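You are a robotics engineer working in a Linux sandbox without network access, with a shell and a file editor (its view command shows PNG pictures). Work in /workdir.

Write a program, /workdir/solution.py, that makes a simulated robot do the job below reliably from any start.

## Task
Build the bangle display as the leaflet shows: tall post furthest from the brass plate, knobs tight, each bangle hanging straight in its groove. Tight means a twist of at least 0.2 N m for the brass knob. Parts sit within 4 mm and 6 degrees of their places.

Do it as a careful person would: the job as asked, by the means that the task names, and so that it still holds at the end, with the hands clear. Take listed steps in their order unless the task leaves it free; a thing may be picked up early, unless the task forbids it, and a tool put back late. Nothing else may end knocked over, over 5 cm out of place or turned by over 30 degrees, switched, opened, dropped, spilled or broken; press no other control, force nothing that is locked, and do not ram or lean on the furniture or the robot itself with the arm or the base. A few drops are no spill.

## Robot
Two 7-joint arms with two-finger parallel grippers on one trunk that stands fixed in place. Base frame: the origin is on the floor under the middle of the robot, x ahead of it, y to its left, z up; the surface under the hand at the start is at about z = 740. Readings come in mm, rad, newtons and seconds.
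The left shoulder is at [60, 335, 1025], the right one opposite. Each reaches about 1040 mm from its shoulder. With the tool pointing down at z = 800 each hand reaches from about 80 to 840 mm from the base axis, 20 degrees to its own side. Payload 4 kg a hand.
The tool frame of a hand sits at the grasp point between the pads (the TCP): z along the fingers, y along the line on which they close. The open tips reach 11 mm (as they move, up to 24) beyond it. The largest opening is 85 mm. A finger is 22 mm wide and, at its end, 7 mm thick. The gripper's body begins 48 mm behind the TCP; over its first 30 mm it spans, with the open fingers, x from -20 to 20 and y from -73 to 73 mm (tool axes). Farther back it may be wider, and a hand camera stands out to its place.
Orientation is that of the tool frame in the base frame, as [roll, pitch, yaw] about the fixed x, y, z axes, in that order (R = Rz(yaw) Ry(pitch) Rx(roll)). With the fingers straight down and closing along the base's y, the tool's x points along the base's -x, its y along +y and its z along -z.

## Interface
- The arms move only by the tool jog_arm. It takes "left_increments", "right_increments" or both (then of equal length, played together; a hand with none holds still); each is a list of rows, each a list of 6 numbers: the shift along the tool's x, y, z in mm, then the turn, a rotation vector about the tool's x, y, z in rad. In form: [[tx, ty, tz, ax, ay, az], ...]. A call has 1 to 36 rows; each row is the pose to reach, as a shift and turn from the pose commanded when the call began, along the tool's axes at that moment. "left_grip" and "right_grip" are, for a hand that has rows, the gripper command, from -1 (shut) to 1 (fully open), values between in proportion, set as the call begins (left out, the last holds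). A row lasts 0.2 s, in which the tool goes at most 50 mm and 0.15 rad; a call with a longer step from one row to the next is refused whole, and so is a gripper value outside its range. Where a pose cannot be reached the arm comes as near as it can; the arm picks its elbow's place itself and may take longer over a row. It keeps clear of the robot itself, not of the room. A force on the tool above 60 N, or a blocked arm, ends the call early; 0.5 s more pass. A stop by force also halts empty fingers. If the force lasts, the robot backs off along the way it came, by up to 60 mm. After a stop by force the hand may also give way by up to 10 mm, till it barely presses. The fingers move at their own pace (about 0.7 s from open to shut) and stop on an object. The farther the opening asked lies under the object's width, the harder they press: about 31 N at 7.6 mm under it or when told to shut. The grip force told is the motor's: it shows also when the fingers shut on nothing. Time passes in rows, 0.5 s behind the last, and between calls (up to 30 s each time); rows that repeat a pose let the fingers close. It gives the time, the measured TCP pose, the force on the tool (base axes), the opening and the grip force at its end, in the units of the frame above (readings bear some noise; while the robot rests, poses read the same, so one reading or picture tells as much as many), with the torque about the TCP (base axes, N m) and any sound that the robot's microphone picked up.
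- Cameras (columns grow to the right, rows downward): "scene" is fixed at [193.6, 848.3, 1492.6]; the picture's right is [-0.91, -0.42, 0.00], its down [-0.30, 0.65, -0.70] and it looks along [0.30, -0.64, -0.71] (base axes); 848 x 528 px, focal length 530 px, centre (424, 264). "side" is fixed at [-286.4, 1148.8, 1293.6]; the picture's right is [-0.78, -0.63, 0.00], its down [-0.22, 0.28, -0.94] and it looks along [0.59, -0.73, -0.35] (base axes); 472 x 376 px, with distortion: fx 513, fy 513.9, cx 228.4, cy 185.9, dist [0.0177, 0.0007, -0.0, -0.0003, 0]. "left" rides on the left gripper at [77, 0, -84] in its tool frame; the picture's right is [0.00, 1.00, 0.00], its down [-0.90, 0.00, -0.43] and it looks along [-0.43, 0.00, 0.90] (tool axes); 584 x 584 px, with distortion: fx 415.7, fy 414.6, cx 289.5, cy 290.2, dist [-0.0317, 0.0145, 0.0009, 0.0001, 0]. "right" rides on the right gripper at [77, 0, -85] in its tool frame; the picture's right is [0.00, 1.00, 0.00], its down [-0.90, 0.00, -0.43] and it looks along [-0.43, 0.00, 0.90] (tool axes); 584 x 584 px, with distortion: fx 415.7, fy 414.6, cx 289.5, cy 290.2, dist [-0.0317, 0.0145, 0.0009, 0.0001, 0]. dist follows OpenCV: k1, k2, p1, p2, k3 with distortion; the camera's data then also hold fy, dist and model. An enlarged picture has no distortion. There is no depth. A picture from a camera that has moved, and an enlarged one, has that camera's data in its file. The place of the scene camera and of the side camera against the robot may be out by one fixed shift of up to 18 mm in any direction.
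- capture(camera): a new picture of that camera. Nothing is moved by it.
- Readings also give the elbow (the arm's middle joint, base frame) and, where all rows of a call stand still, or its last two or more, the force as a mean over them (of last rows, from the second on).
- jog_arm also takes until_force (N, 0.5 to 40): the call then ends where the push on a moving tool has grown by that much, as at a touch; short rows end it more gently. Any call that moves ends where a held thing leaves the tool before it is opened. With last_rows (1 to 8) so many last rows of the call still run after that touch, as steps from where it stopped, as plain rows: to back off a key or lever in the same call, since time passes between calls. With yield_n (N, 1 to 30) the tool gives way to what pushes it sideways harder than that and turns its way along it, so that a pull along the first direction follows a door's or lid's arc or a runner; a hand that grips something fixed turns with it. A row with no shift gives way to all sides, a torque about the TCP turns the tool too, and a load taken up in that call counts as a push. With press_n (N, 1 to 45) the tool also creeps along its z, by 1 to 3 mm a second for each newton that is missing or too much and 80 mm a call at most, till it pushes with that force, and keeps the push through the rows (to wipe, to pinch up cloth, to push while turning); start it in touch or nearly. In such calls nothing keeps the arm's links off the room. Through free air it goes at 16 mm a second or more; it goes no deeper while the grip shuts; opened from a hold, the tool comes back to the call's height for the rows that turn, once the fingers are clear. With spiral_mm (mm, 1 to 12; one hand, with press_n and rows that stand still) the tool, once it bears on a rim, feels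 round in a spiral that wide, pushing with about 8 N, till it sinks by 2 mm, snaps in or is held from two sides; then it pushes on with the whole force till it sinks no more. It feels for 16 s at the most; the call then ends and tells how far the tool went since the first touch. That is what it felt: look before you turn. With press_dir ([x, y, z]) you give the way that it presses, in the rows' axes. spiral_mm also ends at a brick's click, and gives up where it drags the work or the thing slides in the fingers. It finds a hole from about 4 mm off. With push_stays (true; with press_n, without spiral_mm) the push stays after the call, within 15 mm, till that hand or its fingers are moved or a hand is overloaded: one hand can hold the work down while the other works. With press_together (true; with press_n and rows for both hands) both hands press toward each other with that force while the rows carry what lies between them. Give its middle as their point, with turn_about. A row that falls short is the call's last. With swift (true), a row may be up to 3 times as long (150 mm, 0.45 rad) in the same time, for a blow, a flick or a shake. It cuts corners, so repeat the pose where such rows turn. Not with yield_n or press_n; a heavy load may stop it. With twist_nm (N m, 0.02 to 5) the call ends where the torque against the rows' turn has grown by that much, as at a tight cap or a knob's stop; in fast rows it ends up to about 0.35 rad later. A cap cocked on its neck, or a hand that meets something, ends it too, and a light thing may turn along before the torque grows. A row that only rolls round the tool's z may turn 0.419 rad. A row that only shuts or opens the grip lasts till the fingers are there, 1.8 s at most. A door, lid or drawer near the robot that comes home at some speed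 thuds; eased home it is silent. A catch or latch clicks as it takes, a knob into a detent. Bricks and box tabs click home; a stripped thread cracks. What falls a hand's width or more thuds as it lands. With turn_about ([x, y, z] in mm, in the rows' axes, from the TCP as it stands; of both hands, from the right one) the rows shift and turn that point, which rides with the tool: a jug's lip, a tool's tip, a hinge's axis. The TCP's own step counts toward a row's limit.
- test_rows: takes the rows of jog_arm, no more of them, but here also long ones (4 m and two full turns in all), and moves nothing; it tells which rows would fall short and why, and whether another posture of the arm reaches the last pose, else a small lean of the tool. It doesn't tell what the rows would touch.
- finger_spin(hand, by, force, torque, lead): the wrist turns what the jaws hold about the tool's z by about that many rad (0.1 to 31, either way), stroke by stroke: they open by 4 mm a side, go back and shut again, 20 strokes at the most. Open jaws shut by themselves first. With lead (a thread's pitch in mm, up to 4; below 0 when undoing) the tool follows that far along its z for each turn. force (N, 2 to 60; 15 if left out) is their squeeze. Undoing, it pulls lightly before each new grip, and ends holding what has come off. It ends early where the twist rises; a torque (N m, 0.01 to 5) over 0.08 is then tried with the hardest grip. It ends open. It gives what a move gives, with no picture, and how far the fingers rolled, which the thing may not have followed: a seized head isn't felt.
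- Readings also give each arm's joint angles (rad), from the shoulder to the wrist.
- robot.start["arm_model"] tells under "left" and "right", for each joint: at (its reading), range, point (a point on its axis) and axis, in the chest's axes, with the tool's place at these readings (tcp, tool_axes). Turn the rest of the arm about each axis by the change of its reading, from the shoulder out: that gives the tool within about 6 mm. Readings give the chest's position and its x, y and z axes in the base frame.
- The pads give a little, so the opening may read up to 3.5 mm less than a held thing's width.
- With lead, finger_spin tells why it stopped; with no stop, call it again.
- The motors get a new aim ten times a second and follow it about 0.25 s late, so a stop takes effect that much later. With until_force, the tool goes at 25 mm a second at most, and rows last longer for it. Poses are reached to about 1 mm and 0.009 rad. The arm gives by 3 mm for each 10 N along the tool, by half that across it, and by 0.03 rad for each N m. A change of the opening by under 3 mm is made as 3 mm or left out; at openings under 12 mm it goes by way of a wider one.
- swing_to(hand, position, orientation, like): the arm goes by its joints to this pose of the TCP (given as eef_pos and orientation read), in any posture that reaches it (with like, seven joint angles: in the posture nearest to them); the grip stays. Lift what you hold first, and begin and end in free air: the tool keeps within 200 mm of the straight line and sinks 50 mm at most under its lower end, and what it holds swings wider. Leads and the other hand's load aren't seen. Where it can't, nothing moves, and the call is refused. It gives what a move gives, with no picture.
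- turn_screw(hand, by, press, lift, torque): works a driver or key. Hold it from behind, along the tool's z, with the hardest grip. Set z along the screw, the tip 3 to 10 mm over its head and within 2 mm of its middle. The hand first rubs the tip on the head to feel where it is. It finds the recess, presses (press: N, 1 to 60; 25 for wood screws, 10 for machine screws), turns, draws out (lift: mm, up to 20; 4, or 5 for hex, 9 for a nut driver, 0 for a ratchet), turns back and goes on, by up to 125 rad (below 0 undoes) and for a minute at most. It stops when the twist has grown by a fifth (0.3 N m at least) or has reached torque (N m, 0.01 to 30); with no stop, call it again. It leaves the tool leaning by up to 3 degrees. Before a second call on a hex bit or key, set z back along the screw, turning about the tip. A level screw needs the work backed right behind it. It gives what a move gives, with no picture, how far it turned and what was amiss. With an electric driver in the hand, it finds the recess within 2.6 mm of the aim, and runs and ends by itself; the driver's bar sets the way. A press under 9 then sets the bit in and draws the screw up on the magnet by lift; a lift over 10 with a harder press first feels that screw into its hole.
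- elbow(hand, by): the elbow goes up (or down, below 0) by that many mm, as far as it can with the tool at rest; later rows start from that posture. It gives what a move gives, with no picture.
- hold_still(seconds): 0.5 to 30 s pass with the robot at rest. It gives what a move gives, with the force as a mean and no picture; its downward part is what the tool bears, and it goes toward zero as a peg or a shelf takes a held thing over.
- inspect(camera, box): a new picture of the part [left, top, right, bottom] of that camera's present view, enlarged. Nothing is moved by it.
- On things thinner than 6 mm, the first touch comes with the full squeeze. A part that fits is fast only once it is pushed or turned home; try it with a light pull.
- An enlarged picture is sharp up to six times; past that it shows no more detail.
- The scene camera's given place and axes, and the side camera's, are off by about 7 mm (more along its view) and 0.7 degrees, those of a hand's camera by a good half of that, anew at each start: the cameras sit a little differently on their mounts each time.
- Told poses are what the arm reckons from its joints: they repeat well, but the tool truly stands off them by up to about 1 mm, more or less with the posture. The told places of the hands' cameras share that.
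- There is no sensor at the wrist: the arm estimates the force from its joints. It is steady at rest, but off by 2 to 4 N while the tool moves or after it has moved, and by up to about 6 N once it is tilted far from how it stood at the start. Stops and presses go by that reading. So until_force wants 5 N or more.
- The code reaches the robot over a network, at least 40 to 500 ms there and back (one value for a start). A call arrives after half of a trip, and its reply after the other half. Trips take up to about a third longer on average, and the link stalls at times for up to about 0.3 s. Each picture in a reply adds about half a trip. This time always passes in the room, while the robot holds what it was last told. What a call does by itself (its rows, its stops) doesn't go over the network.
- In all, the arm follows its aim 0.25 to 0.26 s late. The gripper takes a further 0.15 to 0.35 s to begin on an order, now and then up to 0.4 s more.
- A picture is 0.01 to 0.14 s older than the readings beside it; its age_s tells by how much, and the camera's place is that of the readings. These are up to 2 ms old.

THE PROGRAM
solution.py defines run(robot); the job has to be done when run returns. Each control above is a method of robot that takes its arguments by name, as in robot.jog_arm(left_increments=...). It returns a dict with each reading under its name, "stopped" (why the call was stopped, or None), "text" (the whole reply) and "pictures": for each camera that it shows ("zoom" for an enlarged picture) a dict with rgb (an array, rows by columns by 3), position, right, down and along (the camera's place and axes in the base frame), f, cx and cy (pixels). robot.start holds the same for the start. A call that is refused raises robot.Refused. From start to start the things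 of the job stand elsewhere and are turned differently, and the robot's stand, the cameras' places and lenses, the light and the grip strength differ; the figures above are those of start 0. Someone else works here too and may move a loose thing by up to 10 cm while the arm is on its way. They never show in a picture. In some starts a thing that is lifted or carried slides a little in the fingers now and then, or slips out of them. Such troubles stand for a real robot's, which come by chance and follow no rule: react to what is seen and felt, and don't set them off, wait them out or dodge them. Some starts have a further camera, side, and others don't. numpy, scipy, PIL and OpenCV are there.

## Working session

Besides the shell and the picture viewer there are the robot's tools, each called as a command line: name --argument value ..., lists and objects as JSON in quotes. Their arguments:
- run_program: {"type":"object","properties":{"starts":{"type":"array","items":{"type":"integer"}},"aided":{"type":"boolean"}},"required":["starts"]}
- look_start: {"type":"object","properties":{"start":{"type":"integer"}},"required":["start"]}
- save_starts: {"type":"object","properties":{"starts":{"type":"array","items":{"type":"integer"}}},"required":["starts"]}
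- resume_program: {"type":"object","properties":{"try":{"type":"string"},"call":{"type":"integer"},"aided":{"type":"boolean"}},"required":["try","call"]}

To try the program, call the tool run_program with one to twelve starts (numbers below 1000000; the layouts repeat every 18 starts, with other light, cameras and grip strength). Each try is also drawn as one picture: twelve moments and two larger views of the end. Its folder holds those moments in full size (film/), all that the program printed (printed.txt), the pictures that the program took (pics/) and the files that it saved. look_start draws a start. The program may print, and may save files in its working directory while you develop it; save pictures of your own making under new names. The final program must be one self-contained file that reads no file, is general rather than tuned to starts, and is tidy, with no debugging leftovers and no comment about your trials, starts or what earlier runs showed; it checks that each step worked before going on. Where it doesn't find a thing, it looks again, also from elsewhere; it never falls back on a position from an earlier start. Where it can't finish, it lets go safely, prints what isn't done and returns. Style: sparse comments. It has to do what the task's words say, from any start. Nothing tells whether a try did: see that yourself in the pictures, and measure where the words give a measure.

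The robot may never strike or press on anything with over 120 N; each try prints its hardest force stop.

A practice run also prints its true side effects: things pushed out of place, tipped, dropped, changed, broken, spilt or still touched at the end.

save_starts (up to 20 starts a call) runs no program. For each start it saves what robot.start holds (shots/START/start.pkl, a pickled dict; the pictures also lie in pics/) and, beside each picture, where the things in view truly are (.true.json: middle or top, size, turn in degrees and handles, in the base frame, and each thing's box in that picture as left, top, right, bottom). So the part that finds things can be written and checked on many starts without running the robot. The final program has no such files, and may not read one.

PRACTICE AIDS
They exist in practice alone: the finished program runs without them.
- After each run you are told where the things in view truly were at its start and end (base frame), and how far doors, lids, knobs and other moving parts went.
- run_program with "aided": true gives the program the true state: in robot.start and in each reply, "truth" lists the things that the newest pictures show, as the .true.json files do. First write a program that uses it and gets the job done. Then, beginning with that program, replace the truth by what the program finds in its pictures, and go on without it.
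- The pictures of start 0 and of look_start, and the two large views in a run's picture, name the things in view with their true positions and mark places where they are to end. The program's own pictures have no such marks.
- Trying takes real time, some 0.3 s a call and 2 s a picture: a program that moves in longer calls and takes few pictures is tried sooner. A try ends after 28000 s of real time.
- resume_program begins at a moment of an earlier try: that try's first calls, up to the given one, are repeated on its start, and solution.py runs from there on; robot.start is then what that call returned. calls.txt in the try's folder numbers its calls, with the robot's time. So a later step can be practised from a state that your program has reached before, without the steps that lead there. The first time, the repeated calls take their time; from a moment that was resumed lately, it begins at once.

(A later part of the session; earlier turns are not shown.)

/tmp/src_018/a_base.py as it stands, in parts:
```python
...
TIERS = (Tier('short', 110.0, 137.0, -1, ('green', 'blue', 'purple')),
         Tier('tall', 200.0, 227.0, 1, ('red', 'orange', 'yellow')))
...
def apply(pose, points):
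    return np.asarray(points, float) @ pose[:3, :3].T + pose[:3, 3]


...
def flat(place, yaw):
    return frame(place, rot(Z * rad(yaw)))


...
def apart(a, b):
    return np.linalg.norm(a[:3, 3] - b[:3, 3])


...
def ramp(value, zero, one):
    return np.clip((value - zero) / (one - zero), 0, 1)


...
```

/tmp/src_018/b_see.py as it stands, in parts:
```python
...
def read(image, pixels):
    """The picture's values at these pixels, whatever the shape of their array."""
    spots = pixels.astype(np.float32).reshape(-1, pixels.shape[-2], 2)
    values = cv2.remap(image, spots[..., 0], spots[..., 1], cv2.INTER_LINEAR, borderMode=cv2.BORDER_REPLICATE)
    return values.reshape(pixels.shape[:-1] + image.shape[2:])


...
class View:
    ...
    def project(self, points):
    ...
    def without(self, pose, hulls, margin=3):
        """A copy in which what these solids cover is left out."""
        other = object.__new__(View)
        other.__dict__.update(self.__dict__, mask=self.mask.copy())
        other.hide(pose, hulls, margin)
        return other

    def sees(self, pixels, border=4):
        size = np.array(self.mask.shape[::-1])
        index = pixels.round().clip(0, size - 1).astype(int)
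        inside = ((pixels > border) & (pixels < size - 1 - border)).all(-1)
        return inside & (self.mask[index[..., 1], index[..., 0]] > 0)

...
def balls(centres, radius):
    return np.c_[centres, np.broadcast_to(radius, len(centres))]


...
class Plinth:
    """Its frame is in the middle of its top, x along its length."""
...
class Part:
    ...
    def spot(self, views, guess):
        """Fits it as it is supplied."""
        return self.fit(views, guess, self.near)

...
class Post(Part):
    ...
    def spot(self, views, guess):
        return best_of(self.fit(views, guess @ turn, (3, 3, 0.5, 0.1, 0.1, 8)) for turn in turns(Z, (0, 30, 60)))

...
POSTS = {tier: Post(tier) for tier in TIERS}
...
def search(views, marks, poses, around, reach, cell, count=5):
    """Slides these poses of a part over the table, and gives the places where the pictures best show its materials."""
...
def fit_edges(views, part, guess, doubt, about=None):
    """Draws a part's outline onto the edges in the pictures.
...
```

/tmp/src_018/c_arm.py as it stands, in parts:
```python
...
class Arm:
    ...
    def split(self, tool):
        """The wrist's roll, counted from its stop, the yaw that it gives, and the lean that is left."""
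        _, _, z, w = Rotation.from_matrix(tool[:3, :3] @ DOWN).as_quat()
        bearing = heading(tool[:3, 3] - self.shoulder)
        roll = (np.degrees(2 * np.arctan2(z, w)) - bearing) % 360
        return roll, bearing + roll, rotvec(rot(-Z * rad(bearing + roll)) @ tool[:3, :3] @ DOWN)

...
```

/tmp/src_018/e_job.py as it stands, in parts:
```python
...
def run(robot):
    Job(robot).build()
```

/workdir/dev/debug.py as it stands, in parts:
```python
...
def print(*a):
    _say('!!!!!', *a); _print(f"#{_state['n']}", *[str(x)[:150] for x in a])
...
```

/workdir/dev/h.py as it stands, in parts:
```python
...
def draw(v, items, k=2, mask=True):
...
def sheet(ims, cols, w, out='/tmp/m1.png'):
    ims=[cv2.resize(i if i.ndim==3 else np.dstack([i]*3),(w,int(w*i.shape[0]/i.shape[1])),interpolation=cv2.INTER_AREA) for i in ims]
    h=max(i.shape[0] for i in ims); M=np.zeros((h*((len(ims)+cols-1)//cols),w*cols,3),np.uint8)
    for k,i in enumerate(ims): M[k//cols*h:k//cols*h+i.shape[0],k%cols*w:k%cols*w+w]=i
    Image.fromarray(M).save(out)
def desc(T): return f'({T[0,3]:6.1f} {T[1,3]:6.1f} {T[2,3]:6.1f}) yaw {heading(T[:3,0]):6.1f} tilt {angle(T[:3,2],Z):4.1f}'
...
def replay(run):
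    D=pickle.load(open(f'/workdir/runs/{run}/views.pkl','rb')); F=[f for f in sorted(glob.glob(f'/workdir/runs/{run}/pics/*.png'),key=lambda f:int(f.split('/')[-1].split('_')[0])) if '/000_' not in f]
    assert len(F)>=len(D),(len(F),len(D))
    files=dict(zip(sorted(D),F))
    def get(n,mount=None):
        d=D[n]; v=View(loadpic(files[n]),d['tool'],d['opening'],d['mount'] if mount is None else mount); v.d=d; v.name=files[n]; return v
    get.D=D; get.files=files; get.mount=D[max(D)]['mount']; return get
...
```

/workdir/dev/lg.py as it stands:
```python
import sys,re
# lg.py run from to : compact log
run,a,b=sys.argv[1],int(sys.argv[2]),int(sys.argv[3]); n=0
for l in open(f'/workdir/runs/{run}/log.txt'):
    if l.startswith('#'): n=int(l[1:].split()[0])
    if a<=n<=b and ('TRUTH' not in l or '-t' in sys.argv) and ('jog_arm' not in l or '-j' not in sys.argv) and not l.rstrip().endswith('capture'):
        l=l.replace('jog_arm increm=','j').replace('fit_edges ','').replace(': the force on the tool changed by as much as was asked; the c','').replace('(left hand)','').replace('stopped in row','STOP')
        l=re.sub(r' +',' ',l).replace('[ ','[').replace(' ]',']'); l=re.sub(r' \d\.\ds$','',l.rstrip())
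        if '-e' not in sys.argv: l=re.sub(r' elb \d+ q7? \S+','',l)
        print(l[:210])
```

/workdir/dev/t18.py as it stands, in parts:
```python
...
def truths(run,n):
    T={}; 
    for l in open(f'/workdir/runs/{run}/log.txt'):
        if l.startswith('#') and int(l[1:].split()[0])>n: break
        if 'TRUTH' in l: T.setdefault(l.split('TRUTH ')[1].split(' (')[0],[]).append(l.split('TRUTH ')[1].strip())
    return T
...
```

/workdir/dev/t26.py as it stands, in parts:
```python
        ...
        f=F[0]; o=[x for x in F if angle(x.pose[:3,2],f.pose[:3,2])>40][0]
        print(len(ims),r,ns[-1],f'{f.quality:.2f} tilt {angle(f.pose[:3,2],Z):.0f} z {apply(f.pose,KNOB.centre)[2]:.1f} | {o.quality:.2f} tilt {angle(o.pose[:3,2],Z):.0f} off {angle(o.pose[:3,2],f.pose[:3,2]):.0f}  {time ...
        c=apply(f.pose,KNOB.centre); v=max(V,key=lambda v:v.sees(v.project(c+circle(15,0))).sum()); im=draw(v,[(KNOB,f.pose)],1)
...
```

View /workdir/runs/020_start104/film.png

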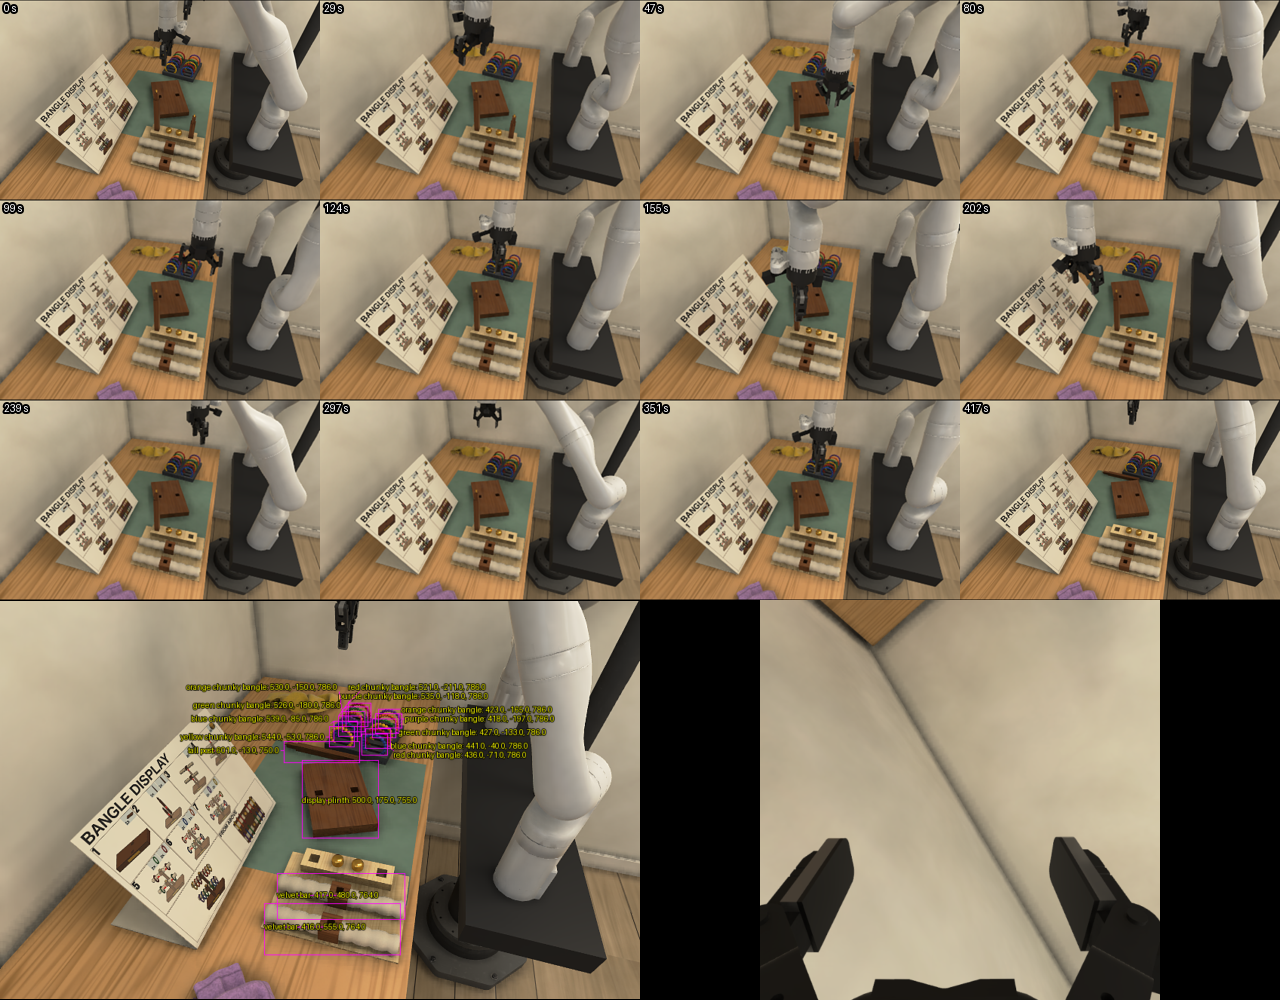

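```bash
cd /workdir/dev; grep -n "NOTE tall\|NOTE short\|STUDY" ../runs/020_start104/log.txt | cut -c1-190; echo; python3 lg.py 020_start95 1 66 -j | grep -v "fit_\|^ [A-Z][a-z]* q" | cut -c1-200 | head -50
```

```text
44:    NOTE tall post [461.9 414.9] 0.82 0.81 0.81 0.42 0.41 0.39 | (495.2 406.0 749.1) yaw 3.3 tilt 0.2 1.5s
45:    NOTE short post [461.9 414.9] 0.84 0.84 0.77 0.49 0.43 0.31 | (344.9 404.8 749.1) yaw -0.5 tilt 0.0 1.3s
73:    NOTE tall post [358.7 398.9] 0.77 0.77 0.75 0.28 0.27 0.27 | (494.7 405.7 749.4) yaw 90.2 tilt 0.0 0.8s
74:    NOTE short post [358.7 398.9] 0.29 0.28 0.25 0.23 0.22 0.22 |  0.9s
88:    STUDY short post q 0.26 [417.6 194.9 766. ] z [ 4.1 -9.1  0.3] x [-8.2 -3.5  4.5] 0.9s
96:    NOTE tall post [358.7 398.9] 0.80 0.80 0.70 0.32 0.31 0.25 | (494.8 405.9 749.8) yaw 89.7 tilt 0.0 0.8s
97:    NOTE short post [358.7 398.9] 0.31 0.31 0.29 0.29 0.27 0.27 |  0.8s
111:    STUDY short post q 0.29 [441.  198.8 778.1] z [-3.8  9.2  0.7] x [-9.2 -3.9  0.4] 1.0s
119:    NOTE tall post [380. 280.] 0.57 0.56 0.52 0.50 0.38 0.38 | (494.8 405.9 749.8) yaw 89.7 tilt 0.0 0.8s
120:    NOTE short post [380. 280.] 0.76 0.45 0.35 0.33 0.25 0.25 |  0.6s
134:    STUDY short post q 0.26 [453.7 106.4 757.1] z [-4.2  9.1 -0.5] x [-2.3 -1.6 -9.6] 0.8s
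142:    NOTE tall post [380. 520.] 0.67 0.67 0.67 0.45 0.45 0.41 | (493.9 405.2 749.5) yaw 0.0 tilt 0.1 0.6s
143:    NOTE short post [380. 520.] 0.41 0.32 0.29 0.24 0.23 0.23 |  0.5s
158:    STUDY short post q 0.24 [641.  532.9 741.7] z [-0.1 10.  -0. ] x [ 8.  0. -6.] 1.5s
166:    NOTE tall post [600. 280.] 0.73 0.52 0.51 0.50 0.42 0.42 | (494.8 407.0 749.5) yaw 0.6 tilt 0.2 0.6s
167:    NOTE short post [600. 280.] 0.32 0.31 0.28 0.27 0.27 0.26 |  0.5s
179:    NOTE tall post [600. 520.] 0.79 0.78 0.58 0.31 0.30 0.30 | (492.8 406.3 749.0) yaw 0.6 tilt 0.1 0.6s
180:    NOTE short post [600. 520.] 0.45 0.34 0.28 0.28 0.25 0.21 |  0.5s
193:    NOTE short post [380.  40.] 0.38 0.36 0.35 0.32 0.30 0.28 |  0.5s
206:    STUDY short post q 0.31 [460.   90.8 757.8] z [-4.1  9.1 -0.6] x [ 8.8  3.8 -2.9] 0.7s
214:    NOTE short post [600.  40.] 0.31 0.30 0.26 0.23 0.23 0.22 |  0.7s
225:    NOTE short post [ 380. -200.] 0.19 0.19 0.18 0.18 0.16 0.15 |  0.7s
236:    NOTE short post [ 600. -200.] 0.28 0.28 0.28 0.27 0.26 0.26 |  0.8s
249:    NOTE tall post [358.7 398.9] 0.81 0.81 0.66 0.32 0.28 0.26 | (494.9 406.0 749.7) yaw 90.2 tilt 0.1 0.7s
250:    NOTE short post [358.7 398.9] 0.30 0.29 0.28 0.22 0.22 0.22 |  0.7s
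264:    STUDY short post q 0.23 [417.6 194.7 765.2] z [ 4.1 -9.1  0.2] x [-8.4 -3.7  4. ] 0.8s
272:    NOTE tall post [380. 280.] 0.62 0.61 0.56 0.56 0.56 0.48 | (556.1 533.8 749.9) yaw 31.5 tilt 0.0 0.6s
273:    NOTE short post [380. 280.] 0.57 0.56 0.48 0.41 0.37 0.27 |  0.5s
288:    STUDY short post q 0.68 [494.1 406.2 907.2] z [ 0. -0. 10.] x [-10.    0.1   0. ] 1.0s

#1 3.5 swing_to positi=[267.2108423343699, -328.55924116554553, 1475.335785275554] like=[0.0, -0.6, 0.0, 1.2, 0.0, 1.5, 2.656] orient=[2.468078565479043, 0.8686286040684301, 2.3342036236743113] -> [42
===== finding the parts
 search wood 1.06@480,145
 calibrate [-2.8 -2. -8. 0.3 0.4 -0.5] q 0.84 (476.6 146.5 770.1) yaw 80.2 tilt 0.0
 plate_shows 0.00
 plate_shows 0.00
 plate_shows 0.00
 plate_shows 0.00
 plate_shows 0.49
 plate_shows 0.36
 plate_shows 0.00
 plate_shows 0.00
 NOTE tall post [436.6 386.5] 0.52 0.51 0.50 0.28 0.26 0.25 |
 NOTE short post [436.6 386.5] 0.49 0.49 0.42 0.32 0.32 0.29 |
 NOTE tall post [380. 280.] 0.50 0.49 0.35 0.30 0.29 0.27 |
 NOTE short post [380. 280.] 0.66 0.64 0.40 0.32 0.29 0.28 | (313.3 378.7 749.3) yaw -9.5 tilt 0.0
 NOTE tall post [380. 520.] 0.40 0.39 0.37 0.31 0.29 0.26 |
 NOTE short post [380. 520.] 0.65 0.64 0.63 0.42 0.38 0.34 | (314.1 378.0 749.6) yaw -8.3 tilt 0.2
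 NOTE tall post [600. 280.] 0.42 0.41 0.37 0.30 0.29 0.27 |
 NOTE short post [600. 280.] 0.34 0.34 0.22 0.22 0.22 0.22 | (314.1 378.0 749.6) yaw -8.3 tilt 0.2
 NOTE tall post [600. 520.] 0.49 0.41 0.40 0.28 0.25 0.23 |
 NOTE short post [600. 520.] 0.32 0.30 0.29 0.28 0.28 0.24 | (314.1 378.0 749.6) yaw -8.3 tilt 0.2
 NOTE tall post [380. 40.] 0.24 0.23 0.23 0.20 0.18 0.18 |
 NOTE short post [380. 40.] 0.30 0.24 0.23 0.22 0.21 0.21 | (314.1 378.0 749.6) yaw -8.3 tilt 0.2
 NOTE tall post [600. 40.] 0.30 0.29 0.27 0.24 0.23 0.23 |
 NOTE short post [600. 40.] 0.28 0.26 0.26 0.24 0.24 0.24 | (314.1 378.0 749.6) yaw -8.3 tilt 0.2
 NOTE tall post [380. -200.] 0.22 0.20 0.19 0.17 0.17 0.16 |
 NOTE short post [380. -200.] 0.21 0.20 0.20 0.19 0.18 0.17 | (314.1 378.0 749.6) yaw -8.3 tilt 0.2
 NOTE tall post [600. -200.] 0.21 0.20 0.20 0.19 0.19 0.18 |
 NOTE short post [600. -200.] 0.24 0.24 0.24 0.24 0.23 0.21 | (314.1 378.0 749.6) yaw -8.3 tilt 0.2
!!!!! finding the parts: a post is not in sight
===== finding the parts
 search wood 1.08@475,150
 calibrate [-0.4 -4.2 -8.1 0. 0. -0.4] q 0.85 (477.0 146.2 770.2) yaw 80.0 tilt 0.0
 plate_shows 0.00
 plate_shows 0.00
 plate_shows 0.00
 plate_shows 0.00
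 plate_shows 0.47
 plate_shows 0.42
 plate_shows 0.00
 plate_shows 0.00
 NOTE tall post [437. 386.2] 0.65 0.64 0.59 0.24 0.24 0.24 | (461.5 360.1 749.2) yaw -8.4 tilt 0.2
 NOTE short post [437. 386.2] 0.60 0.56 0.56 0.34 0.33 0.30 | (312.4 379.1 748.8) yaw 77.1 tilt 0.1
 NOTE knob [387.1 369.5] 0.67 | (371.3 370.2 770.0) yaw -0.0 tilt 0.0
 NOTE knob [387.1 369.5] 0.77 | (371.8 369.6 770.0) yaw -0.0 tilt 0.0
===== the short post
```

```bash
cd /workdir/dev; cat h.py; grep -h "calibrate" ../runs/018_*/log.txt ../runs/020_*/log.txt | cut -c1-110;  python3 lg.py 020_start95 1 14 | cut -c1-150 | grep "^#"; grep -c . /dev/null; grep "HELD\|spiral" ../runs/020_start95/log.txt | cut -c1-120
```

```text
import glob, json, numpy as np, cv2, time
from PIL import Image
for _f in sorted(glob.glob('/workdir/src/[ab]_*.py')): exec(compile(open(_f).read(), _f, 'exec'))
np.set_printoptions(precision=2, suppress=True, linewidth=190)
def loadpic(f):
    f = f[:-4] if f.endswith('.png') else f
    d = json.load(open(f + '.json')); d['rgb'] = np.array(Image.open(f + '.png').convert('RGB')); return d
def toolof(pic):
    u,_,vt=np.linalg.svd(np.c_[pic['right'],pic['down'],pic['along']]); C=u@vt
    a=rad(25.4); Ct=np.c_[[0,1,0],[-np.cos(a),0,-np.sin(a)],[-np.sin(a),0,np.cos(a)]]
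    R=C@Ct.T
    return frame(np.array(pic['position'])-R@np.array([77,0,-84.3]),R)
def lv(f, opening=85, mount=np.zeros(6)):
    p=loadpic(f); v=View(p,toolof(p),opening,mount); v.name=f; return v
def truth(s):
    T={}
    for f in glob.glob(f'/workdir/shots/{s}/pics/*.true.json'):
        for t in json.load(open(f))['things']: T[(t['name'],tuple(t['centre']))]=t
    return lambda n:[t for t in T.values() if n in t['name']]
def draw(v, items, k=2, mask=True):
    im=v.rgb.copy()
    if mask: im[v.mask==0]=im[v.mask==0]*.7+[40,0,40]
    im=cv2.resize(im.clip(0,255).astype(np.uint8),None,fx=k,fy=k,interpolation=cv2.INTER_CUBIC)
    for part,pose in items:
        if isinstance(part,Ring):
            for u in v.project(apply(pose,Ring.line)): cv2.circle(im,tuple(((u+.5)*k).astype(int).tolist()),1,(255,255,255),-1)
            continue
        m=matches(v,part,pose,4)
        for u,o,s in zip(v.project(apply(pose,m[0])),m[3],m[4]):
            cv2.circle(im,tuple(((u+.5)*k).astype(int).tolist()),1,(0,255,255) if abs(o)<1.6 and s>FAINT else (255,0,255),-1)
    return im
def sheet(ims, cols, w, out='/tmp/m1.png'):
    ims=[cv2.resize(i if i.ndim==3 else np.dstack([i]*3),(w,int(w*i.shape[0]/i.shape[1])),interpolation=cv2.INTER_AREA) for i in ims]
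    h=max(i.shape[0] for i in ims); M=np.zeros((h*((len(ims)+cols-1)//cols),w*cols,3),np.uint8)
    for k,i in enumerate(ims): M[k//cols*h:k//cols*h+i.shape[0],k%cols*w:k%cols*w+w]=i
    Image.fromarray(M).save(out)
def desc(T): return f'({T[0,3]:6.1f} {T[1,3]:6.1f} {T[2,3]:6.1f}) yaw {heading(T[:3,0]):6.1f} tilt {angle(T[:3,2],Z):4.1f}'
S=(1,3,4,5,6,7,8,11,13,14)
def survey(s,m=np.zeros(6)):
    F=sorted(glob.glob(f'/workdir/runs/009_start{s}/pics/*_left.png'))[1:]
    return [lv(f,85 if i<6 else 40,m) for i,f in enumerate(F)]
import pickle
def replay(run):
    D=pickle.load(open(f'/workdir/runs/{run}/views.pkl','rb')); F=[f for f in sorted(glob.glob(f'/workdir/runs/{run}/pics/*.png'),key=lambda f:int(f.split('/')[-1].split('_')[0])) if '/000_' not in f]
    assert len(F)>=len(D),(len(F),len(D))
    files=dict(zip(sorted(D),F))
    def get(n,mount=None):
        d=D[n]; v=View(loadpic(files[n]),d['tool'],d['opening'],d['mount'] if mount is None else mount); v.d=d; v.name=files[n]; return v
    get.D=D; get.files=files; get.mount=D[max(D)]['mount']; return get
def show(*pairs,cols=3,w=520,crop=None):
    ims=[]
    for run,n in pairs:
        im=np.array(Image.open(replay(run).files[n]).convert('RGB'))
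        if crop: im=im[crop[1]:crop[3],crop[0]:crop[2]].copy()
        cv2.putText(im,f'{run[4:]} #{n}',(4,18),0,.6,(255,0,255),2); ims.append(im)
    sheet(ims,cols,w)
    calibrate [-5.9 -0.3 -3.7 -0.1  0.3 -0. ] q 0.85 (548.4 178.4 769.9) yaw 71.3 tilt 0.0 0.6s
    calibrate [-3.8 -1.4  1.8 -0.3  0.1  0.3] q 0.88 (524.7 197.7 769.9) yaw 97.1 tilt 0.0 0.5s
    calibrate [-1.  -1.2 -0.9  0.6 -0.3 -0.1] q 0.86 (535.7 113.9 770.0) yaw 78.5 tilt 0.0 0.7s
    calibrate [ 2.2  3.6  5.4  0.3 -0.2  0.2] q 0.91 (470.4 144.8 769.9) yaw 120.2 tilt 0.0 0.5s
    calibrate [-0.9  1.2  2.5  0.   0.1 -0.8] q 0.86 (499.7 175.0 770.0) yaw 114.0 tilt 0.0 0.5s
    calibrate [-2.9  0.5 -0.2 -0.1  0.3  0.4] q 0.88 (515.5 180.9 770.1) yaw 113.2 tilt 0.0 0.5s
    calibrate [ 2.5 -3.7 -9.1  0.  -0.   0.2] q 0.87 (504.7 155.1 770.1) yaw 107.1 tilt 0.0 0.5s
    calibrate [-1.6 -4.5  1.2 -0.6  0.1 -0.5] q 0.85 (528.0 97.9 770.0) yaw 107.9 tilt 0.0 0.5s
    calibrate [-1.2  4.8 -1.3  0.2  0.2 -0.5] q 0.96 (450.9 183.4 770.1) yaw 112.4 tilt 0.0 0.5s
    calibrate [-2.8 -1.6 -2.2  0.3 -0.3  0.1] q 0.91 (580.1 140.4 769.8) yaw 98.3 tilt 0.0 0.5s
    calibrate [ 1.3  0.9 -4.1 -0.  -0.3 -0.4] q 0.87 (527.3 120.8 769.9) yaw 86.0 tilt 0.0 0.9s
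    calibrate [-0.1  4.   2.3 -0.   0.3 -0.1] q 0.87 (568.5 132.8 769.9) yaw 83.5 tilt 0.0 0.5s
    calibrate [ 1.7  3.9  1.5 -0.1  0.7 -0. ] q 0.85 (549.1 178.2 770.0) yaw 71.1 tilt 0.0 0.5s
    calibrate [ 0.2 -1.6 -1.9 -0.1  0.3 -0.2] q 0.89 (526.4 198.7 770.3) yaw 97.3 tilt 0.0 0.3s
    calibrate [-1.1 -0.8 -8.8 -0.4 -0.2  0. ] q 0.85 (536.6 114.2 769.8) yaw 78.7 tilt 0.0 0.4s
    calibrate [ 2.3 -1.1 -2.7 -0.1  0.2  0.8] q 0.85 (468.6 144.0 770.0) yaw 119.6 tilt 0.0 0.4s
    calibrate [ 1.1 -2.5 -3.2 -0.4 -0.1  0.3] q 0.81 (501.9 174.9 770.1) yaw 113.6 tilt 0.0 0.4s
    calibrate [ 0.5  0.8  9.1  0.1 -0.   0.1] q 0.92 (515.3 181.5 769.9) yaw 113.2 tilt 0.0 0.5s
    calibrate [-2.1  0.8  5.5 -0.1  0.  -0.8] q 0.89 (468.9 171.5 770.0) yaw 97.5 tilt 0.0 0.4s
    calibrate [-2.8 -2.  -8.   0.3  0.4 -0.5] q 0.84 (476.6 146.5 770.1) yaw 80.2 tilt 0.0 0.5s
    calibrate [-0.4 -4.2 -8.1  0.   0.  -0.4] q 0.85 (477.0 146.2 770.2) yaw 80.0 tilt 0.0 0.7s
    calibrate [ 0.8 -4.2 -3.1  0.3 -0.2 -0.3] q 0.82 (620.4 159.6 770.2) yaw 74.4 tilt 0.0 0.5s
    calibrate [ 1.  -2.   3.5  0.1  0.3 -0.5] q 0.85 (490.9 146.4 770.1) yaw 73.7 tilt 0.0 0.4s
    calibrate [-4.1  2.3  4.2 -0.1 -0.1 -0.2] q 0.96 (591.9 104.1 770.3) yaw 84.8 tilt 0.0 0.4s
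    calibrate [ 0.8 -2.8 -7.6 -0.3 -0.5  0.3] q 0.86 (489.4 209.1 770.2) yaw 75.7 tilt 0.0 0.5s
#1 3.5 swing_to positi=[267.2108423343699, -328.55924116554553, 1475.335785275554] like=[0.0, -0.6, 0.0, 1.2, 0.0, 1.5, 2.656] orient=[2.4680785654790
#2 4.8 j2 -> [427.1 168.8 1085.5] yaw 360 lean 0 off [0. 0. 0.] F [-0.8 0.6 -0.6] o 85.2
#3 6.8 j5 -> [313.5 117.5 1093.8] yaw 11 lean 5 off [-0.3 0.3 -0.3] F [-0.1 1.5 0.] o 85.2
#5 9.6 j6 -> [342.2 65. 1051.4] yaw 30 lean 10 off [-0.1 -0.5 0.5] F [-0.1 1.1 0.4] o 85.2
#7 16.0 j24 -> [485.1 142.6 1050.2] yaw 180 lean 14 off [-0. 0. -0.7] F [0.3 0.6 -1.6] o 85.2
#8 17.9 j5 -> [494.3 147.9 1032.8] yaw 190 lean 15 off [0. 0.4 0.] F [-0.6 0.7 -1.6] o 85.2
#10 23.4 j19 -> [496.8 51.6 1047.1] yaw 100 lean 0 off [0.3 0. -0.1] F [0.9 1.6 -0.3] o 85.2
#12 27.4 j9 -> [426.9 334.2 1118.4] yaw 80 lean 10 off [-0.5 0.2 0.] F [-1. 0.8 -0.3] o 85.2
#14 31.4 j12 -> [482.9 359.9 1118.6] yaw 150 lean 10 off [0.1 0.1 0.2] F [-0.8 1.5 -0.3] o 85.2
0
    HELD [-0.4 -0.2  1.9] [ 0.3  0.4 -0.1]
    HELD [ 0.2 -0.  -0.1] [ 0.4  0.4 -0.4]
    HELD [-1.  -0.3 -0.9] [ 0.2 -0.2  0.1]
    HELD [-0.6  0.1 -3.2] [ 0.1 -0.3 -0.3]
```

```bash
cd /workdir/dev; cat > t29.py <<'EOF'
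from h import *
g=replay('020_start95'); print(sorted(g.D)[:8])
T,S_=POSTS[TIERS[1]],POSTS[TIERS[0]]
m1=g.D[13]['mount']
V=[g(n,m1) for n in (4,6,9,11,13,15)]
P=g.D[13]['plinth']
for v in V:
    f=T.spot([v],flat((462,360,749.5),-8)); f2=S_.spot([v],flat((313,379,749.5),-8)); print(f'{f.quality:.2f}',desc(f.pose),f'{f2.quality:.2f}',desc(f2.pose), desc(fit_edges([v],Plinth(),P,(3,3,.1,.01,.01,1)).pose))
f=T.spot(V,flat((462,360,749.5),-8)); f2=S_.spot(V,flat((313,379,749.5),-8)); print(f.quality,f2.quality)
sheet([draw(v,[(T,f.pose),(S_,f2.pose),(Plinth(),P)],1) for v in V],3,584)
EOF
python3 t29.py
```

```text
[4, 6, 9, 11, 13, 15, 17, 19]
1.00 ( 458.5  358.8  749.4) yaw  -10.6 tilt  0.0 0.60 ( 308.4  378.1  749.5) yaw   12.0 tilt  0.0 ( 476.7  146.3  770.1) yaw  -99.9 tilt  0.0
0.00 ( 462.0  360.0  749.5) yaw   -8.0 tilt  0.0 1.00 ( 310.5  376.4  749.4) yaw   -9.1 tilt  0.0 ( 476.9  146.8  770.0) yaw  -99.8 tilt  0.0
0.97 ( 460.8  358.6  749.5) yaw   -5.0 tilt  0.0 1.00 ( 312.7  376.4  749.4) yaw   -9.8 tilt  0.0 ( 476.7  146.5  770.2) yaw  -99.8 tilt  0.0
0.82 ( 460.2  357.8  749.4) yaw   -3.9 tilt  0.1 0.97 ( 312.2  375.1  749.4) yaw    2.0 tilt  0.0 ( 476.4  146.6  770.1) yaw -100.0 tilt  0.0
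0.73 ( 463.5  360.8  749.6) yaw   -7.7 tilt  0.1 0.69 ( 314.5  377.8  749.5) yaw   74.3 tilt  0.1 ( 480.2  146.3  770.1) yaw  -99.9 tilt  0.0
0.71 ( 462.5  360.6  749.5) yaw   -8.4 tilt  0.1 0.77 ( 314.3  378.7  749.5) yaw   79.0 tilt  0.0 ( 480.2  145.5  770.1) yaw  -99.9 tilt  0.0
0.4861995753715499 0.5101475161736022
```

View /tmp/m1.png

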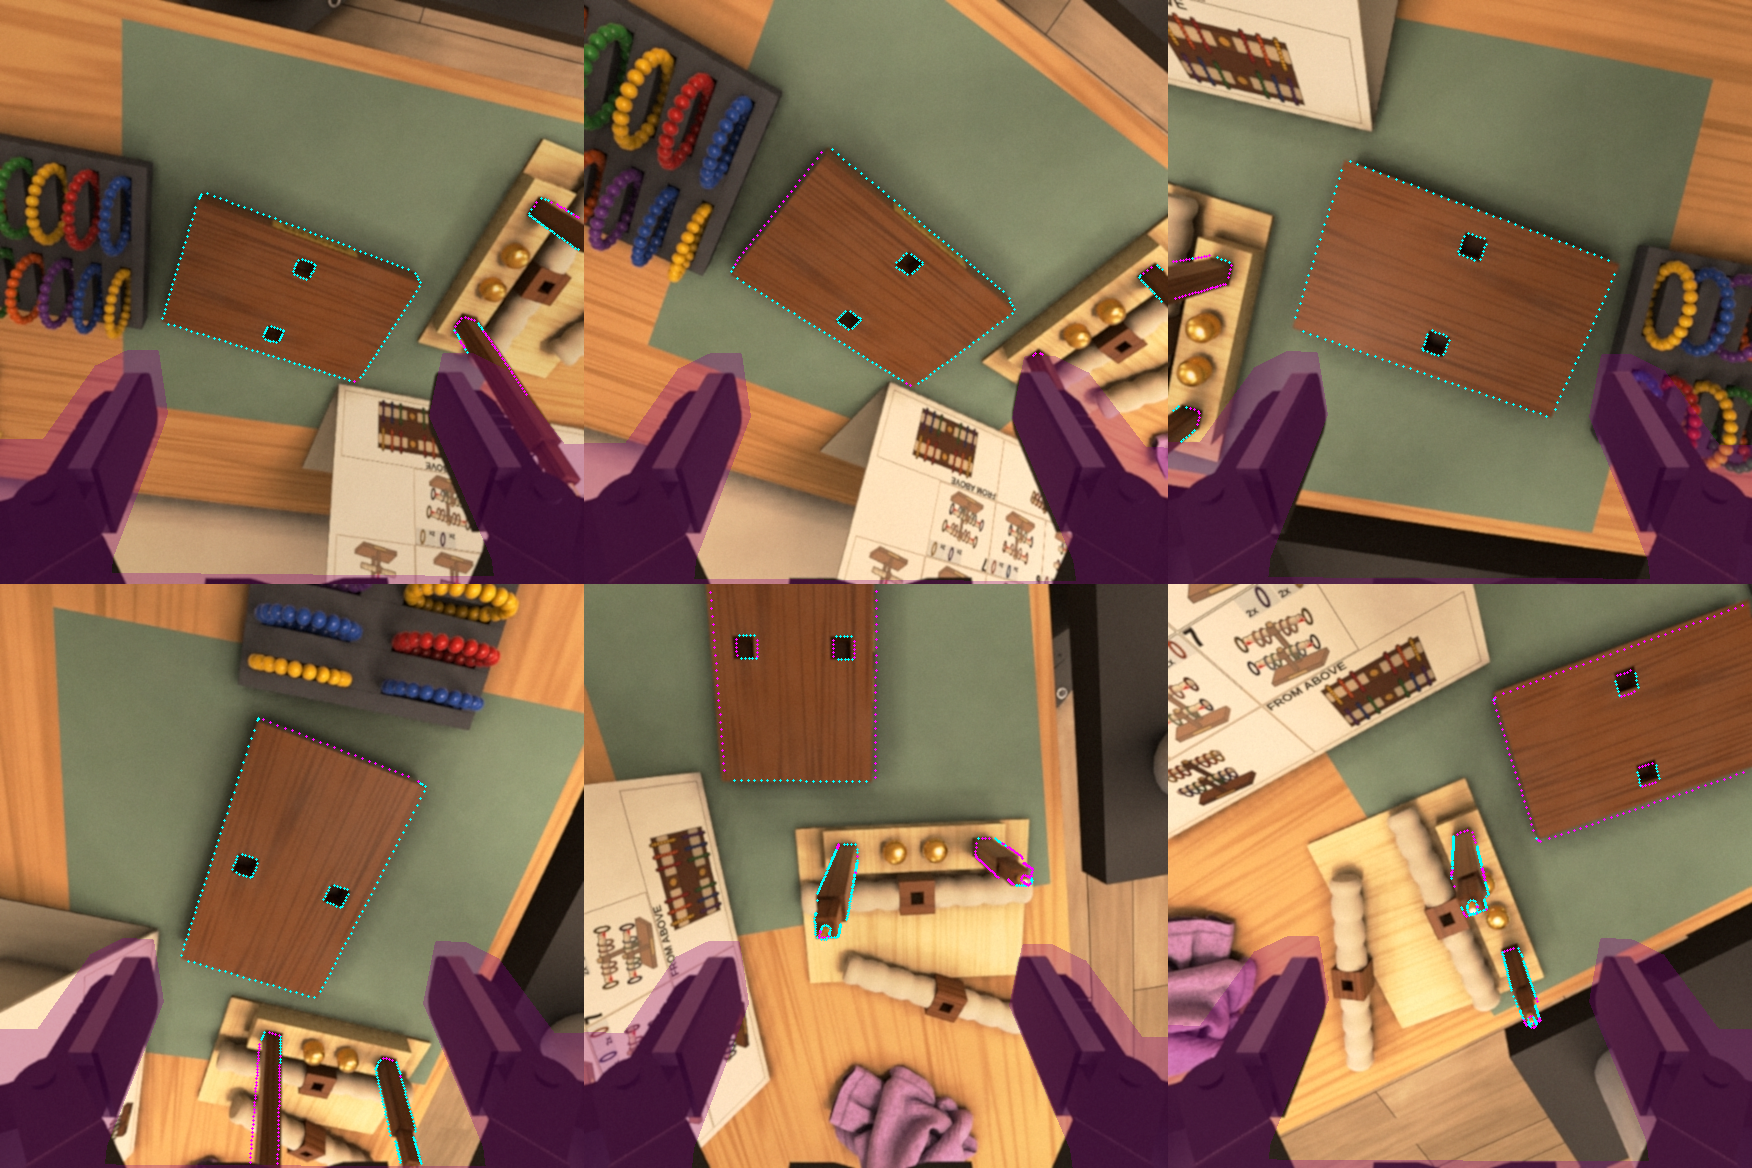

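```bash
cd /workdir/dev; grep "TRUTH display\|TRUTH .* post\|AIM\|!!!\|=====\|DROPPED" ../runs/020_start97/log.txt | cut -c1-170; python3 lg.py 020_start97 83 126 | grep "^#" | grep -v "inspect\|yaw .* lean 5 " | cut -c1-130 | head -40; echo; grep "TRUTH short\|AIM\|!!!\|DROPPED\|STUDY short" ../runs/020_start103/log.txt | cut -c1-170
```

```text
===== finding the parts
      TRUTH display plinth (491.0, 145.0, 755.0) -107.0 0
      TRUTH short post (356.0, 395.0, 828.0) -89.0 0
      TRUTH tall post (506.0, 398.0, 873.0) -89.0 0
===== the short post
DROPPED short post [-5.3 -6.   0. ]
!!!!! the short post: induced drop
===== the short post
      TRUTH short post (354.0, 462.0, 791.0) -102.0 82
    AIM short post [353.  453.9 788.4] z [0.1 9.9 1.4] x [10.  -0.2  0.2] grip 1 tool [353.3 474.2 808.6] [-0.2 -6.  -8. ]
      TRUTH short post (451.0, 179.0, 882.0) -107.0 0
      TRUTH display plinth (488.0, 144.0, 755.0) -106.0 0
      TRUTH short post (441.0, 158.0, 827.0) -106.0 0
===== the tall post
DROPPED tall post [14.9 20.1  0. ]
!!!!! the tall post: induced drop
===== the tall post
      TRUTH tall post (509.0, 284.0, 781.0) -105.0 90
    AIM tall post [508.2 300.3 779.6] z [  0.3 -10.    0.1] x [-10.   -0.3  -0.1] grip 1 tool [508.1 304.2 796.6] [-0.3  7.  -7.1]
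      TRUTH tall post (545.0, 152.0, 929.0) 74.0 1
      TRUTH tall post (545.0, 152.0, 930.0) 74.0 1
      TRUTH display plinth (486.0, 143.0, 755.0) -107.0 0
      TRUTH short post (440.0, 157.0, 827.0) -107.0 0
      TRUTH tall post (532.0, 130.0, 872.0) 72.0 0
!!!!! The display is built.
#83 190.5 j6 grip=-0.51 -> [536.1 438.4 1058.] yaw 91 lean 0 off [0.2 0.3 -0.5] F [0.1 1.9 1.3] o 20.9
#84 192.1 j1 grip=-0.15 -> [535.9 438.2 1057.9] yaw 91 lean 0 off [-0. 0.1 -0.6] F [0.1 1.9 1.3] o 36.0
#85 193.3 j2 -> [535.5 438.2 1069.9] yaw 91 lean 0 off [-0.4 0. -0.1] F [0.4 1.2 0.2] o 36.0
#86 198.7 j22 -> [509.5 483.6 1058.] yaw 246 lean 4 off [-0.3 0.1 -0.4] F [1.8 -0.2 0.8] o 36.0
#104 238.6 j11 -> [510.1 254.6 846.] yaw 273 lean 44 off [-0.2 -0.7 -0.6] F [2.4 1.1 -0.3] o 33.2
#105 239.8 j2 -> [509.7 268.1 833.7] yaw 273 lean 44 off [-0. 0.2 -0.1] F [1.1 0.5 -1.] o 33.2
#106 242.8 j11 until_=7 -> [507.8 303.8 796.3] yaw 273 lean 44 off [-0.3 -0.4 -0.3] F [1.3 -0.2 -0.7] o 33.2
#107 244.2 j1 grip=-1.0 -> [508. 303.5 796.5] yaw 273 lean 44 off [-0.1 -0.7 -0.1] F [1.4 0. -0.3] o 20.0
#108 245.7 j3 -> [507.5 303.7 836.9] yaw 273 lean 44 off [-0.6 -0.5 0.3] F [1.9 1.9 -2.] o 20.0
#109 253.5 j34 -> [531.8 181.3 970.8] yaw 127 lean 21 off [0.6 -0.8 0.1] F [2.3 1.5 -1.1] o 20.0
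#110 257.3 j15 -> [540.2 136.9 910.4] yaw 74 lean 45 off [0.4 -0.2 -0.3] F [2.6 2.3 -1.3] o 20.0
#113 260.0 j3 -> [530.2 114.8 897.5] yaw 74 lean 45 off [0.1 -0.2 -0.3] F [2.1 2.2 -2.2] o 20.0
#114 261.9 j5 until_=7 -> [530.8 114.7 875.6] yaw 74 lean 45 off [0.7 -0.3 -0.2] F [1.9 0.8 -2.2] o 20.0
#115 263.1 j2 -> [529.2 115.1 876.] yaw 74 lean 45 off [-0.4 -0.3 -0.1] F [2.1 0.8 -2.5] o 20.0
#116 264.3 j2 -> [530.5 114.7 875.4] yaw 74 lean 45 off [0.1 -0.7 -0.5] F [2.2 0.5 -2.6] o 20.0
#117 265.5 j2 -> [530. 115.3 876.7] yaw 74 lean 45 off [-0.1 -0.4 0.3] F [2.4 0.6 -2.8] o 20.0
#118 266.8 j2 -> [530. 115.6 875.1] yaw 74 lean 45 off [-0.2 0.1 -0.4] F [2.2 0.6 -2.6] o 20.0
#119 268.1 j6 until_=6 -> [530. 115.4 873.4] yaw 74 lean 45 off [0. 0. 0.] F [1. 0.1 -3.] o 20.0 STOP 3
#120 286.8 j4 press_=10 press_=[0.7124616086099336, -0.002520999449536321, 0.7017065631862945] spiral=4 -> [524.1 112.4 852.3] yaw
#121 288.5 j4 press_=8 press_=[0.7229067298497043, 0.016990473705848608, 0.6907366963910762] -> [524.1 112.5 852.3] yaw 74 lean 46
#122 290.4 j1 grip=-0.22 -> [524.4 112.7 852.5] yaw 74 lean 46 off [0.3 0.2 0.2] F [3.5 1.5 0.3] o 32.8
#123 292.2 j5 -> [505. 62.9 895.6] yaw 73 lean 45 off [-3.9 -1.4 -5.2] F [1.9 3.9 -2.8] o 32.8
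#124 293.5 j2 -> [508.6 64. 900.9] yaw 74 lean 46 off [-0.3 -0.3 0.1] F [1. 2.2 -2.2] o 32.8
#126 296.5 j8 -> [508.3 63.3 1140.7] yaw 79 lean 45 off [-0.3 -0.7 0.7] F [1.2 3.7 -0.6] o 32.8

      TRUTH short post (379.0, 400.0, 828.0) -95.0 0
DROPPED short post [-8.7 23.4  0. ]
!!!!! the short post: induced drop
      TRUTH short post (437.0, 339.0, 750.0) 131.0 90
    STUDY short post q 0.53 [426.  340.1 749.9] z [ 9.6 -2.8 -0. ] x [-2.8 -9.5  1.6] 2.6s
    AIM short post [426.  340.1 749.9] z [ 9.6 -2.8 -0. ] x [-2.8 -9.5  1.6] grip 27 tool [379.4 354.1 766.4] [ -0.   0. -10.]
!!!!! the short post: the fingers met something at the short post
    STUDY short post q 0.48 [426.4 341.  749.2] z [ 9.6 -2.9  0.1] x [-2.9 -9.6  0. ] 2.6s
DROPPED tall post [-0. -0.  0.]
!!!!! the tall post: induced drop
    STUDY short post q 0.56 [426.8 341.  749.2] z [ 9.6 -2.9  0. ] x [  0.    0.1 -10. ] 1.8s
    AIM tall post [528.4 386.4 856.4] z [-0. -0. 10.] x [-10.    0.8  -0. ] grip 0 tool [528.3 386.  974.1] [  0.   0. -10.]
    AIM short post [426.8 341.  749.2] z [ 9.6 -2.9  0. ] x [  0.    0.1 -10. ] grip 7 tool [426.2 341.2 768. ] [-3.3  1.  -9.4]
!!!!! the short post: the fingers met something at the short post
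    STUDY short post q 0.48 [426.1 340.2 750.1] z [ 9.6 -2.8 -0. ] x [-2.8 -9.5  1.5] 2.4s
    STUDY short post q 0.55 [426.8 340.9 749.2] z [ 9.6 -2.9  0. ] x [  0.   0. -10.] 2.0s
    AIM short post [426.8 340.9 749.2] z [ 9.6 -2.9  0. ] x [  0.   0. -10.] grip 26 tool [380.3 355.  765.7] [  0.  -0. -10.]
!!!!! the short post: the fingers met something at the short post
    STUDY short post q 0.54 [426.6 341.1 749.5] z [ 9.6 -2.9  0. ] x [-2.9 -9.6  0. ] 1.3s
    AIM short post [426.6 341.1 749.5] z [ 9.6 -2.9  0. ] x [-2.9 -9.6  0. ] grip 31 tool [378.1 355.8 768.1] [-3.2  1.  -9.4]
!!!!! the short post: the fingers met something at the short post
    STUDY short post q 0.52 [425.9 340.2 750.5] z [ 9.6 -2.9 -0. ] x [-2.8 -9.5  1.6] 1.6s
    AIM short post [425.9 340.2 750.5] z [ 9.6 -2.9 -0. ] x [-2.8 -9.5  1.6] grip 28 tool [377.5 355.1 769.3] [-3.2  1.1 -9.4]
!!!!! the short post: the fingers met something at the short post
    STUDY short post q 0.52 [426.8 341.1 749.6] z [ 9.6 -2.9  0. ] x [-2.9 -9.6  0. ] 2.3s
    AIM short post [426.8 341.1 749.6] z [ 9.6 -2.9  0. ] x [-2.9 -9.6  0. ] grip 21 tool [453.9 332.9 768.4] [ 3.3 -1.  -9.4]
      TRUTH short post (447.0, 230.0, 781.0) 45.0 90
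    STUDY short post q 0.55 [451.7 237.4 780.2] z [-5.1 -8.6  0. ] x [-8.6  5.1  0. ] 1.1s
    AIM short post [451.7 237.4 780.2] z [-5.1 -8.6  0. ] x [-8.6  5.1  0. ] grip 1 tool [440.1 217.7 797.4] [ 3.6  6.1 -7.1]
      TRUTH short post (414.0, 140.0, 883.0) 120.0 0
      TRUTH short post (427.0, 121.0, 827.0) 120.0 0
!!!!! The display is built.
```

```bash
cd /workdir/dev; cat > t30.py <<'EOF'
from h import *
import re,sys
from multiprocessing import Pool
def shown(part,views,pose): return np.mean([view.sees(view.project(apply(pose, part.balls[:, :3]))) for view in views])
def one(run):
    g=replay(run); L=open(f'/workdir/runs/{run}/log.txt').read(); N=sorted(g.D)
    first=int(re.findall(r'#(\d+) \S+ capture',L[:L.index('NOTE tall')])[-1]); ns=[n for n in N if n<=first][-6:]
    m=g.D[first]['mount']; P=g.D[first]['plinth']; V=[g(n,m) for n in ns]
    K=[t for t in g.D[N[N.index(first)+1]]['things']]
    if sum('post' in t[0] for t in K)<2: K=[('tall post',0,flat((462,360,749.5),-8)),('short post',0,flat((313,379,749.5),-8))]
    T={t[0]:t[2] for t in K}; out=run[:3]+run[9:]
    for views in (V,V[-2:]):
        for tier in TIERS[::-1]:
            part=POSTS[tier]; seen=[v.without(P,Plinth.hulls) for v in views]
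            if tier is TIERS[0]: seen=[v.without(T['tall post'],POSTS[TIERS[1]].hulls,6) for v in seen]
            F=[part.spot(seen,x.pose) for x in search(seen,part.marks,part.rests,P[:3,3]+(-40,240,0),260,part.cell) if x.quality>part.plain]
            Q=[(f.quality*ramp(shown(part,seen,f.pose),.1,.5),apart(f.pose,T[part.kind])) for f in F]
            out+=f'  {max([q for q,d in Q if d<8],default=0):.2f}/{max([q for q,d in Q if d>=8],default=0):.2f}'
        out+=' |'
    return out
runs=[f.split('/')[-1] for p in sys.argv[1:] for f in sorted(glob.glob(f'/workdir/runs/{p}_*'))]
print('\n'.join(Pool(2).map(one,runs)))
EOF
python3 t30.py 017 018 020
```

```text
01772  0.83/0.36  0.80/0.31 |  0.83/0.32  0.67/0.48 |
01773  0.65/0.43  0.84/0.28 |  0.64/0.32  0.82/0.39 |
01774  0.64/0.29  0.69/0.28 |  0.78/0.39  0.87/0.43 |
01775  0.83/0.37  0.85/0.29 |  0.86/0.29  0.79/0.40 |
01776  0.89/0.45  0.82/0.27 |  0.81/0.38  0.82/0.36 |
01777  0.82/0.38  0.80/0.29 |  0.77/0.31  0.78/0.44 |
01778  0.76/0.34  0.75/0.26 |  0.79/0.31  0.80/0.37 |
01779  0.81/0.39  0.85/0.29 |  0.87/0.32  0.83/0.37 |
01780  0.74/0.43  0.85/0.29 |  0.73/0.32  0.87/0.34 |
01781  0.76/0.40  0.77/0.38 |  0.74/0.33  0.74/0.48 |
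01882  0.56/0.36  0.74/0.30 |  0.60/0.35  0.78/0.37 |
01883  0.83/0.40  0.76/0.30 |  0.91/0.38  0.71/0.41 |
01884  0.81/0.43  0.82/0.30 |  0.78/0.29  0.80/0.43 |
01885  0.88/0.37  0.73/0.27 |  0.93/0.32  0.71/0.33 |
01886  0.77/0.38  0.81/0.30 |  0.81/0.39  0.81/0.34 |
01887  0.79/0.41  0.82/0.27 |  0.84/0.29  0.83/0.34 |
01888  0.75/0.44  0.79/0.25 |  0.73/0.45  0.78/0.50 |
01889  0.67/0.42  0.79/0.20 |  0.82/0.37  0.73/0.36 |
01890  0.83/0.37  0.76/0.33 |  0.89/0.42  0.70/0.46 |
01891  0.74/0.38  0.85/0.18 |  0.68/0.26  0.81/0.34 |
01892  0.66/0.27  0.79/0.24 |  0.76/0.47  0.88/0.42 |
01893  0.71/0.39  0.84/0.29 |  0.78/0.45  0.81/0.33 |
020100  0.70/0.35  0.77/0.28 |  0.81/0.32  0.79/0.36 |
020101  0.64/0.47  0.73/0.32 |  0.82/0.42  0.63/0.45 |
020102  0.85/0.41  0.83/0.24 |  0.83/0.48  0.77/0.42 |
020103  0.53/0.41  0.62/0.30 |  0.93/0.33  0.68/0.41 |
020104  0.82/0.41  0.82/0.31 |  0.77/0.32  0.81/0.30 |
020105  0.75/0.41  0.86/0.30 |  0.82/0.30  0.81/0.32 |
02094  0.74/0.37  0.71/0.29 |  0.85/0.31  0.82/0.30 |
02095  0.49/0.17  0.49/0.11 |  0.74/0.28  0.74/0.43 |
02096  0.73/0.39  0.81/0.29 |  0.96/0.34  0.83/0.37 |
02097  0.00/0.57  0.00/0.50 |  0.00/0.84  0.00/0.78 |
02098  0.82/0.39  0.89/0.27 |  0.82/0.30  0.86/0.54 |
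02099  0.64/0.39  0.70/0.30 |  0.67/0.32  0.72/0.49 |
```

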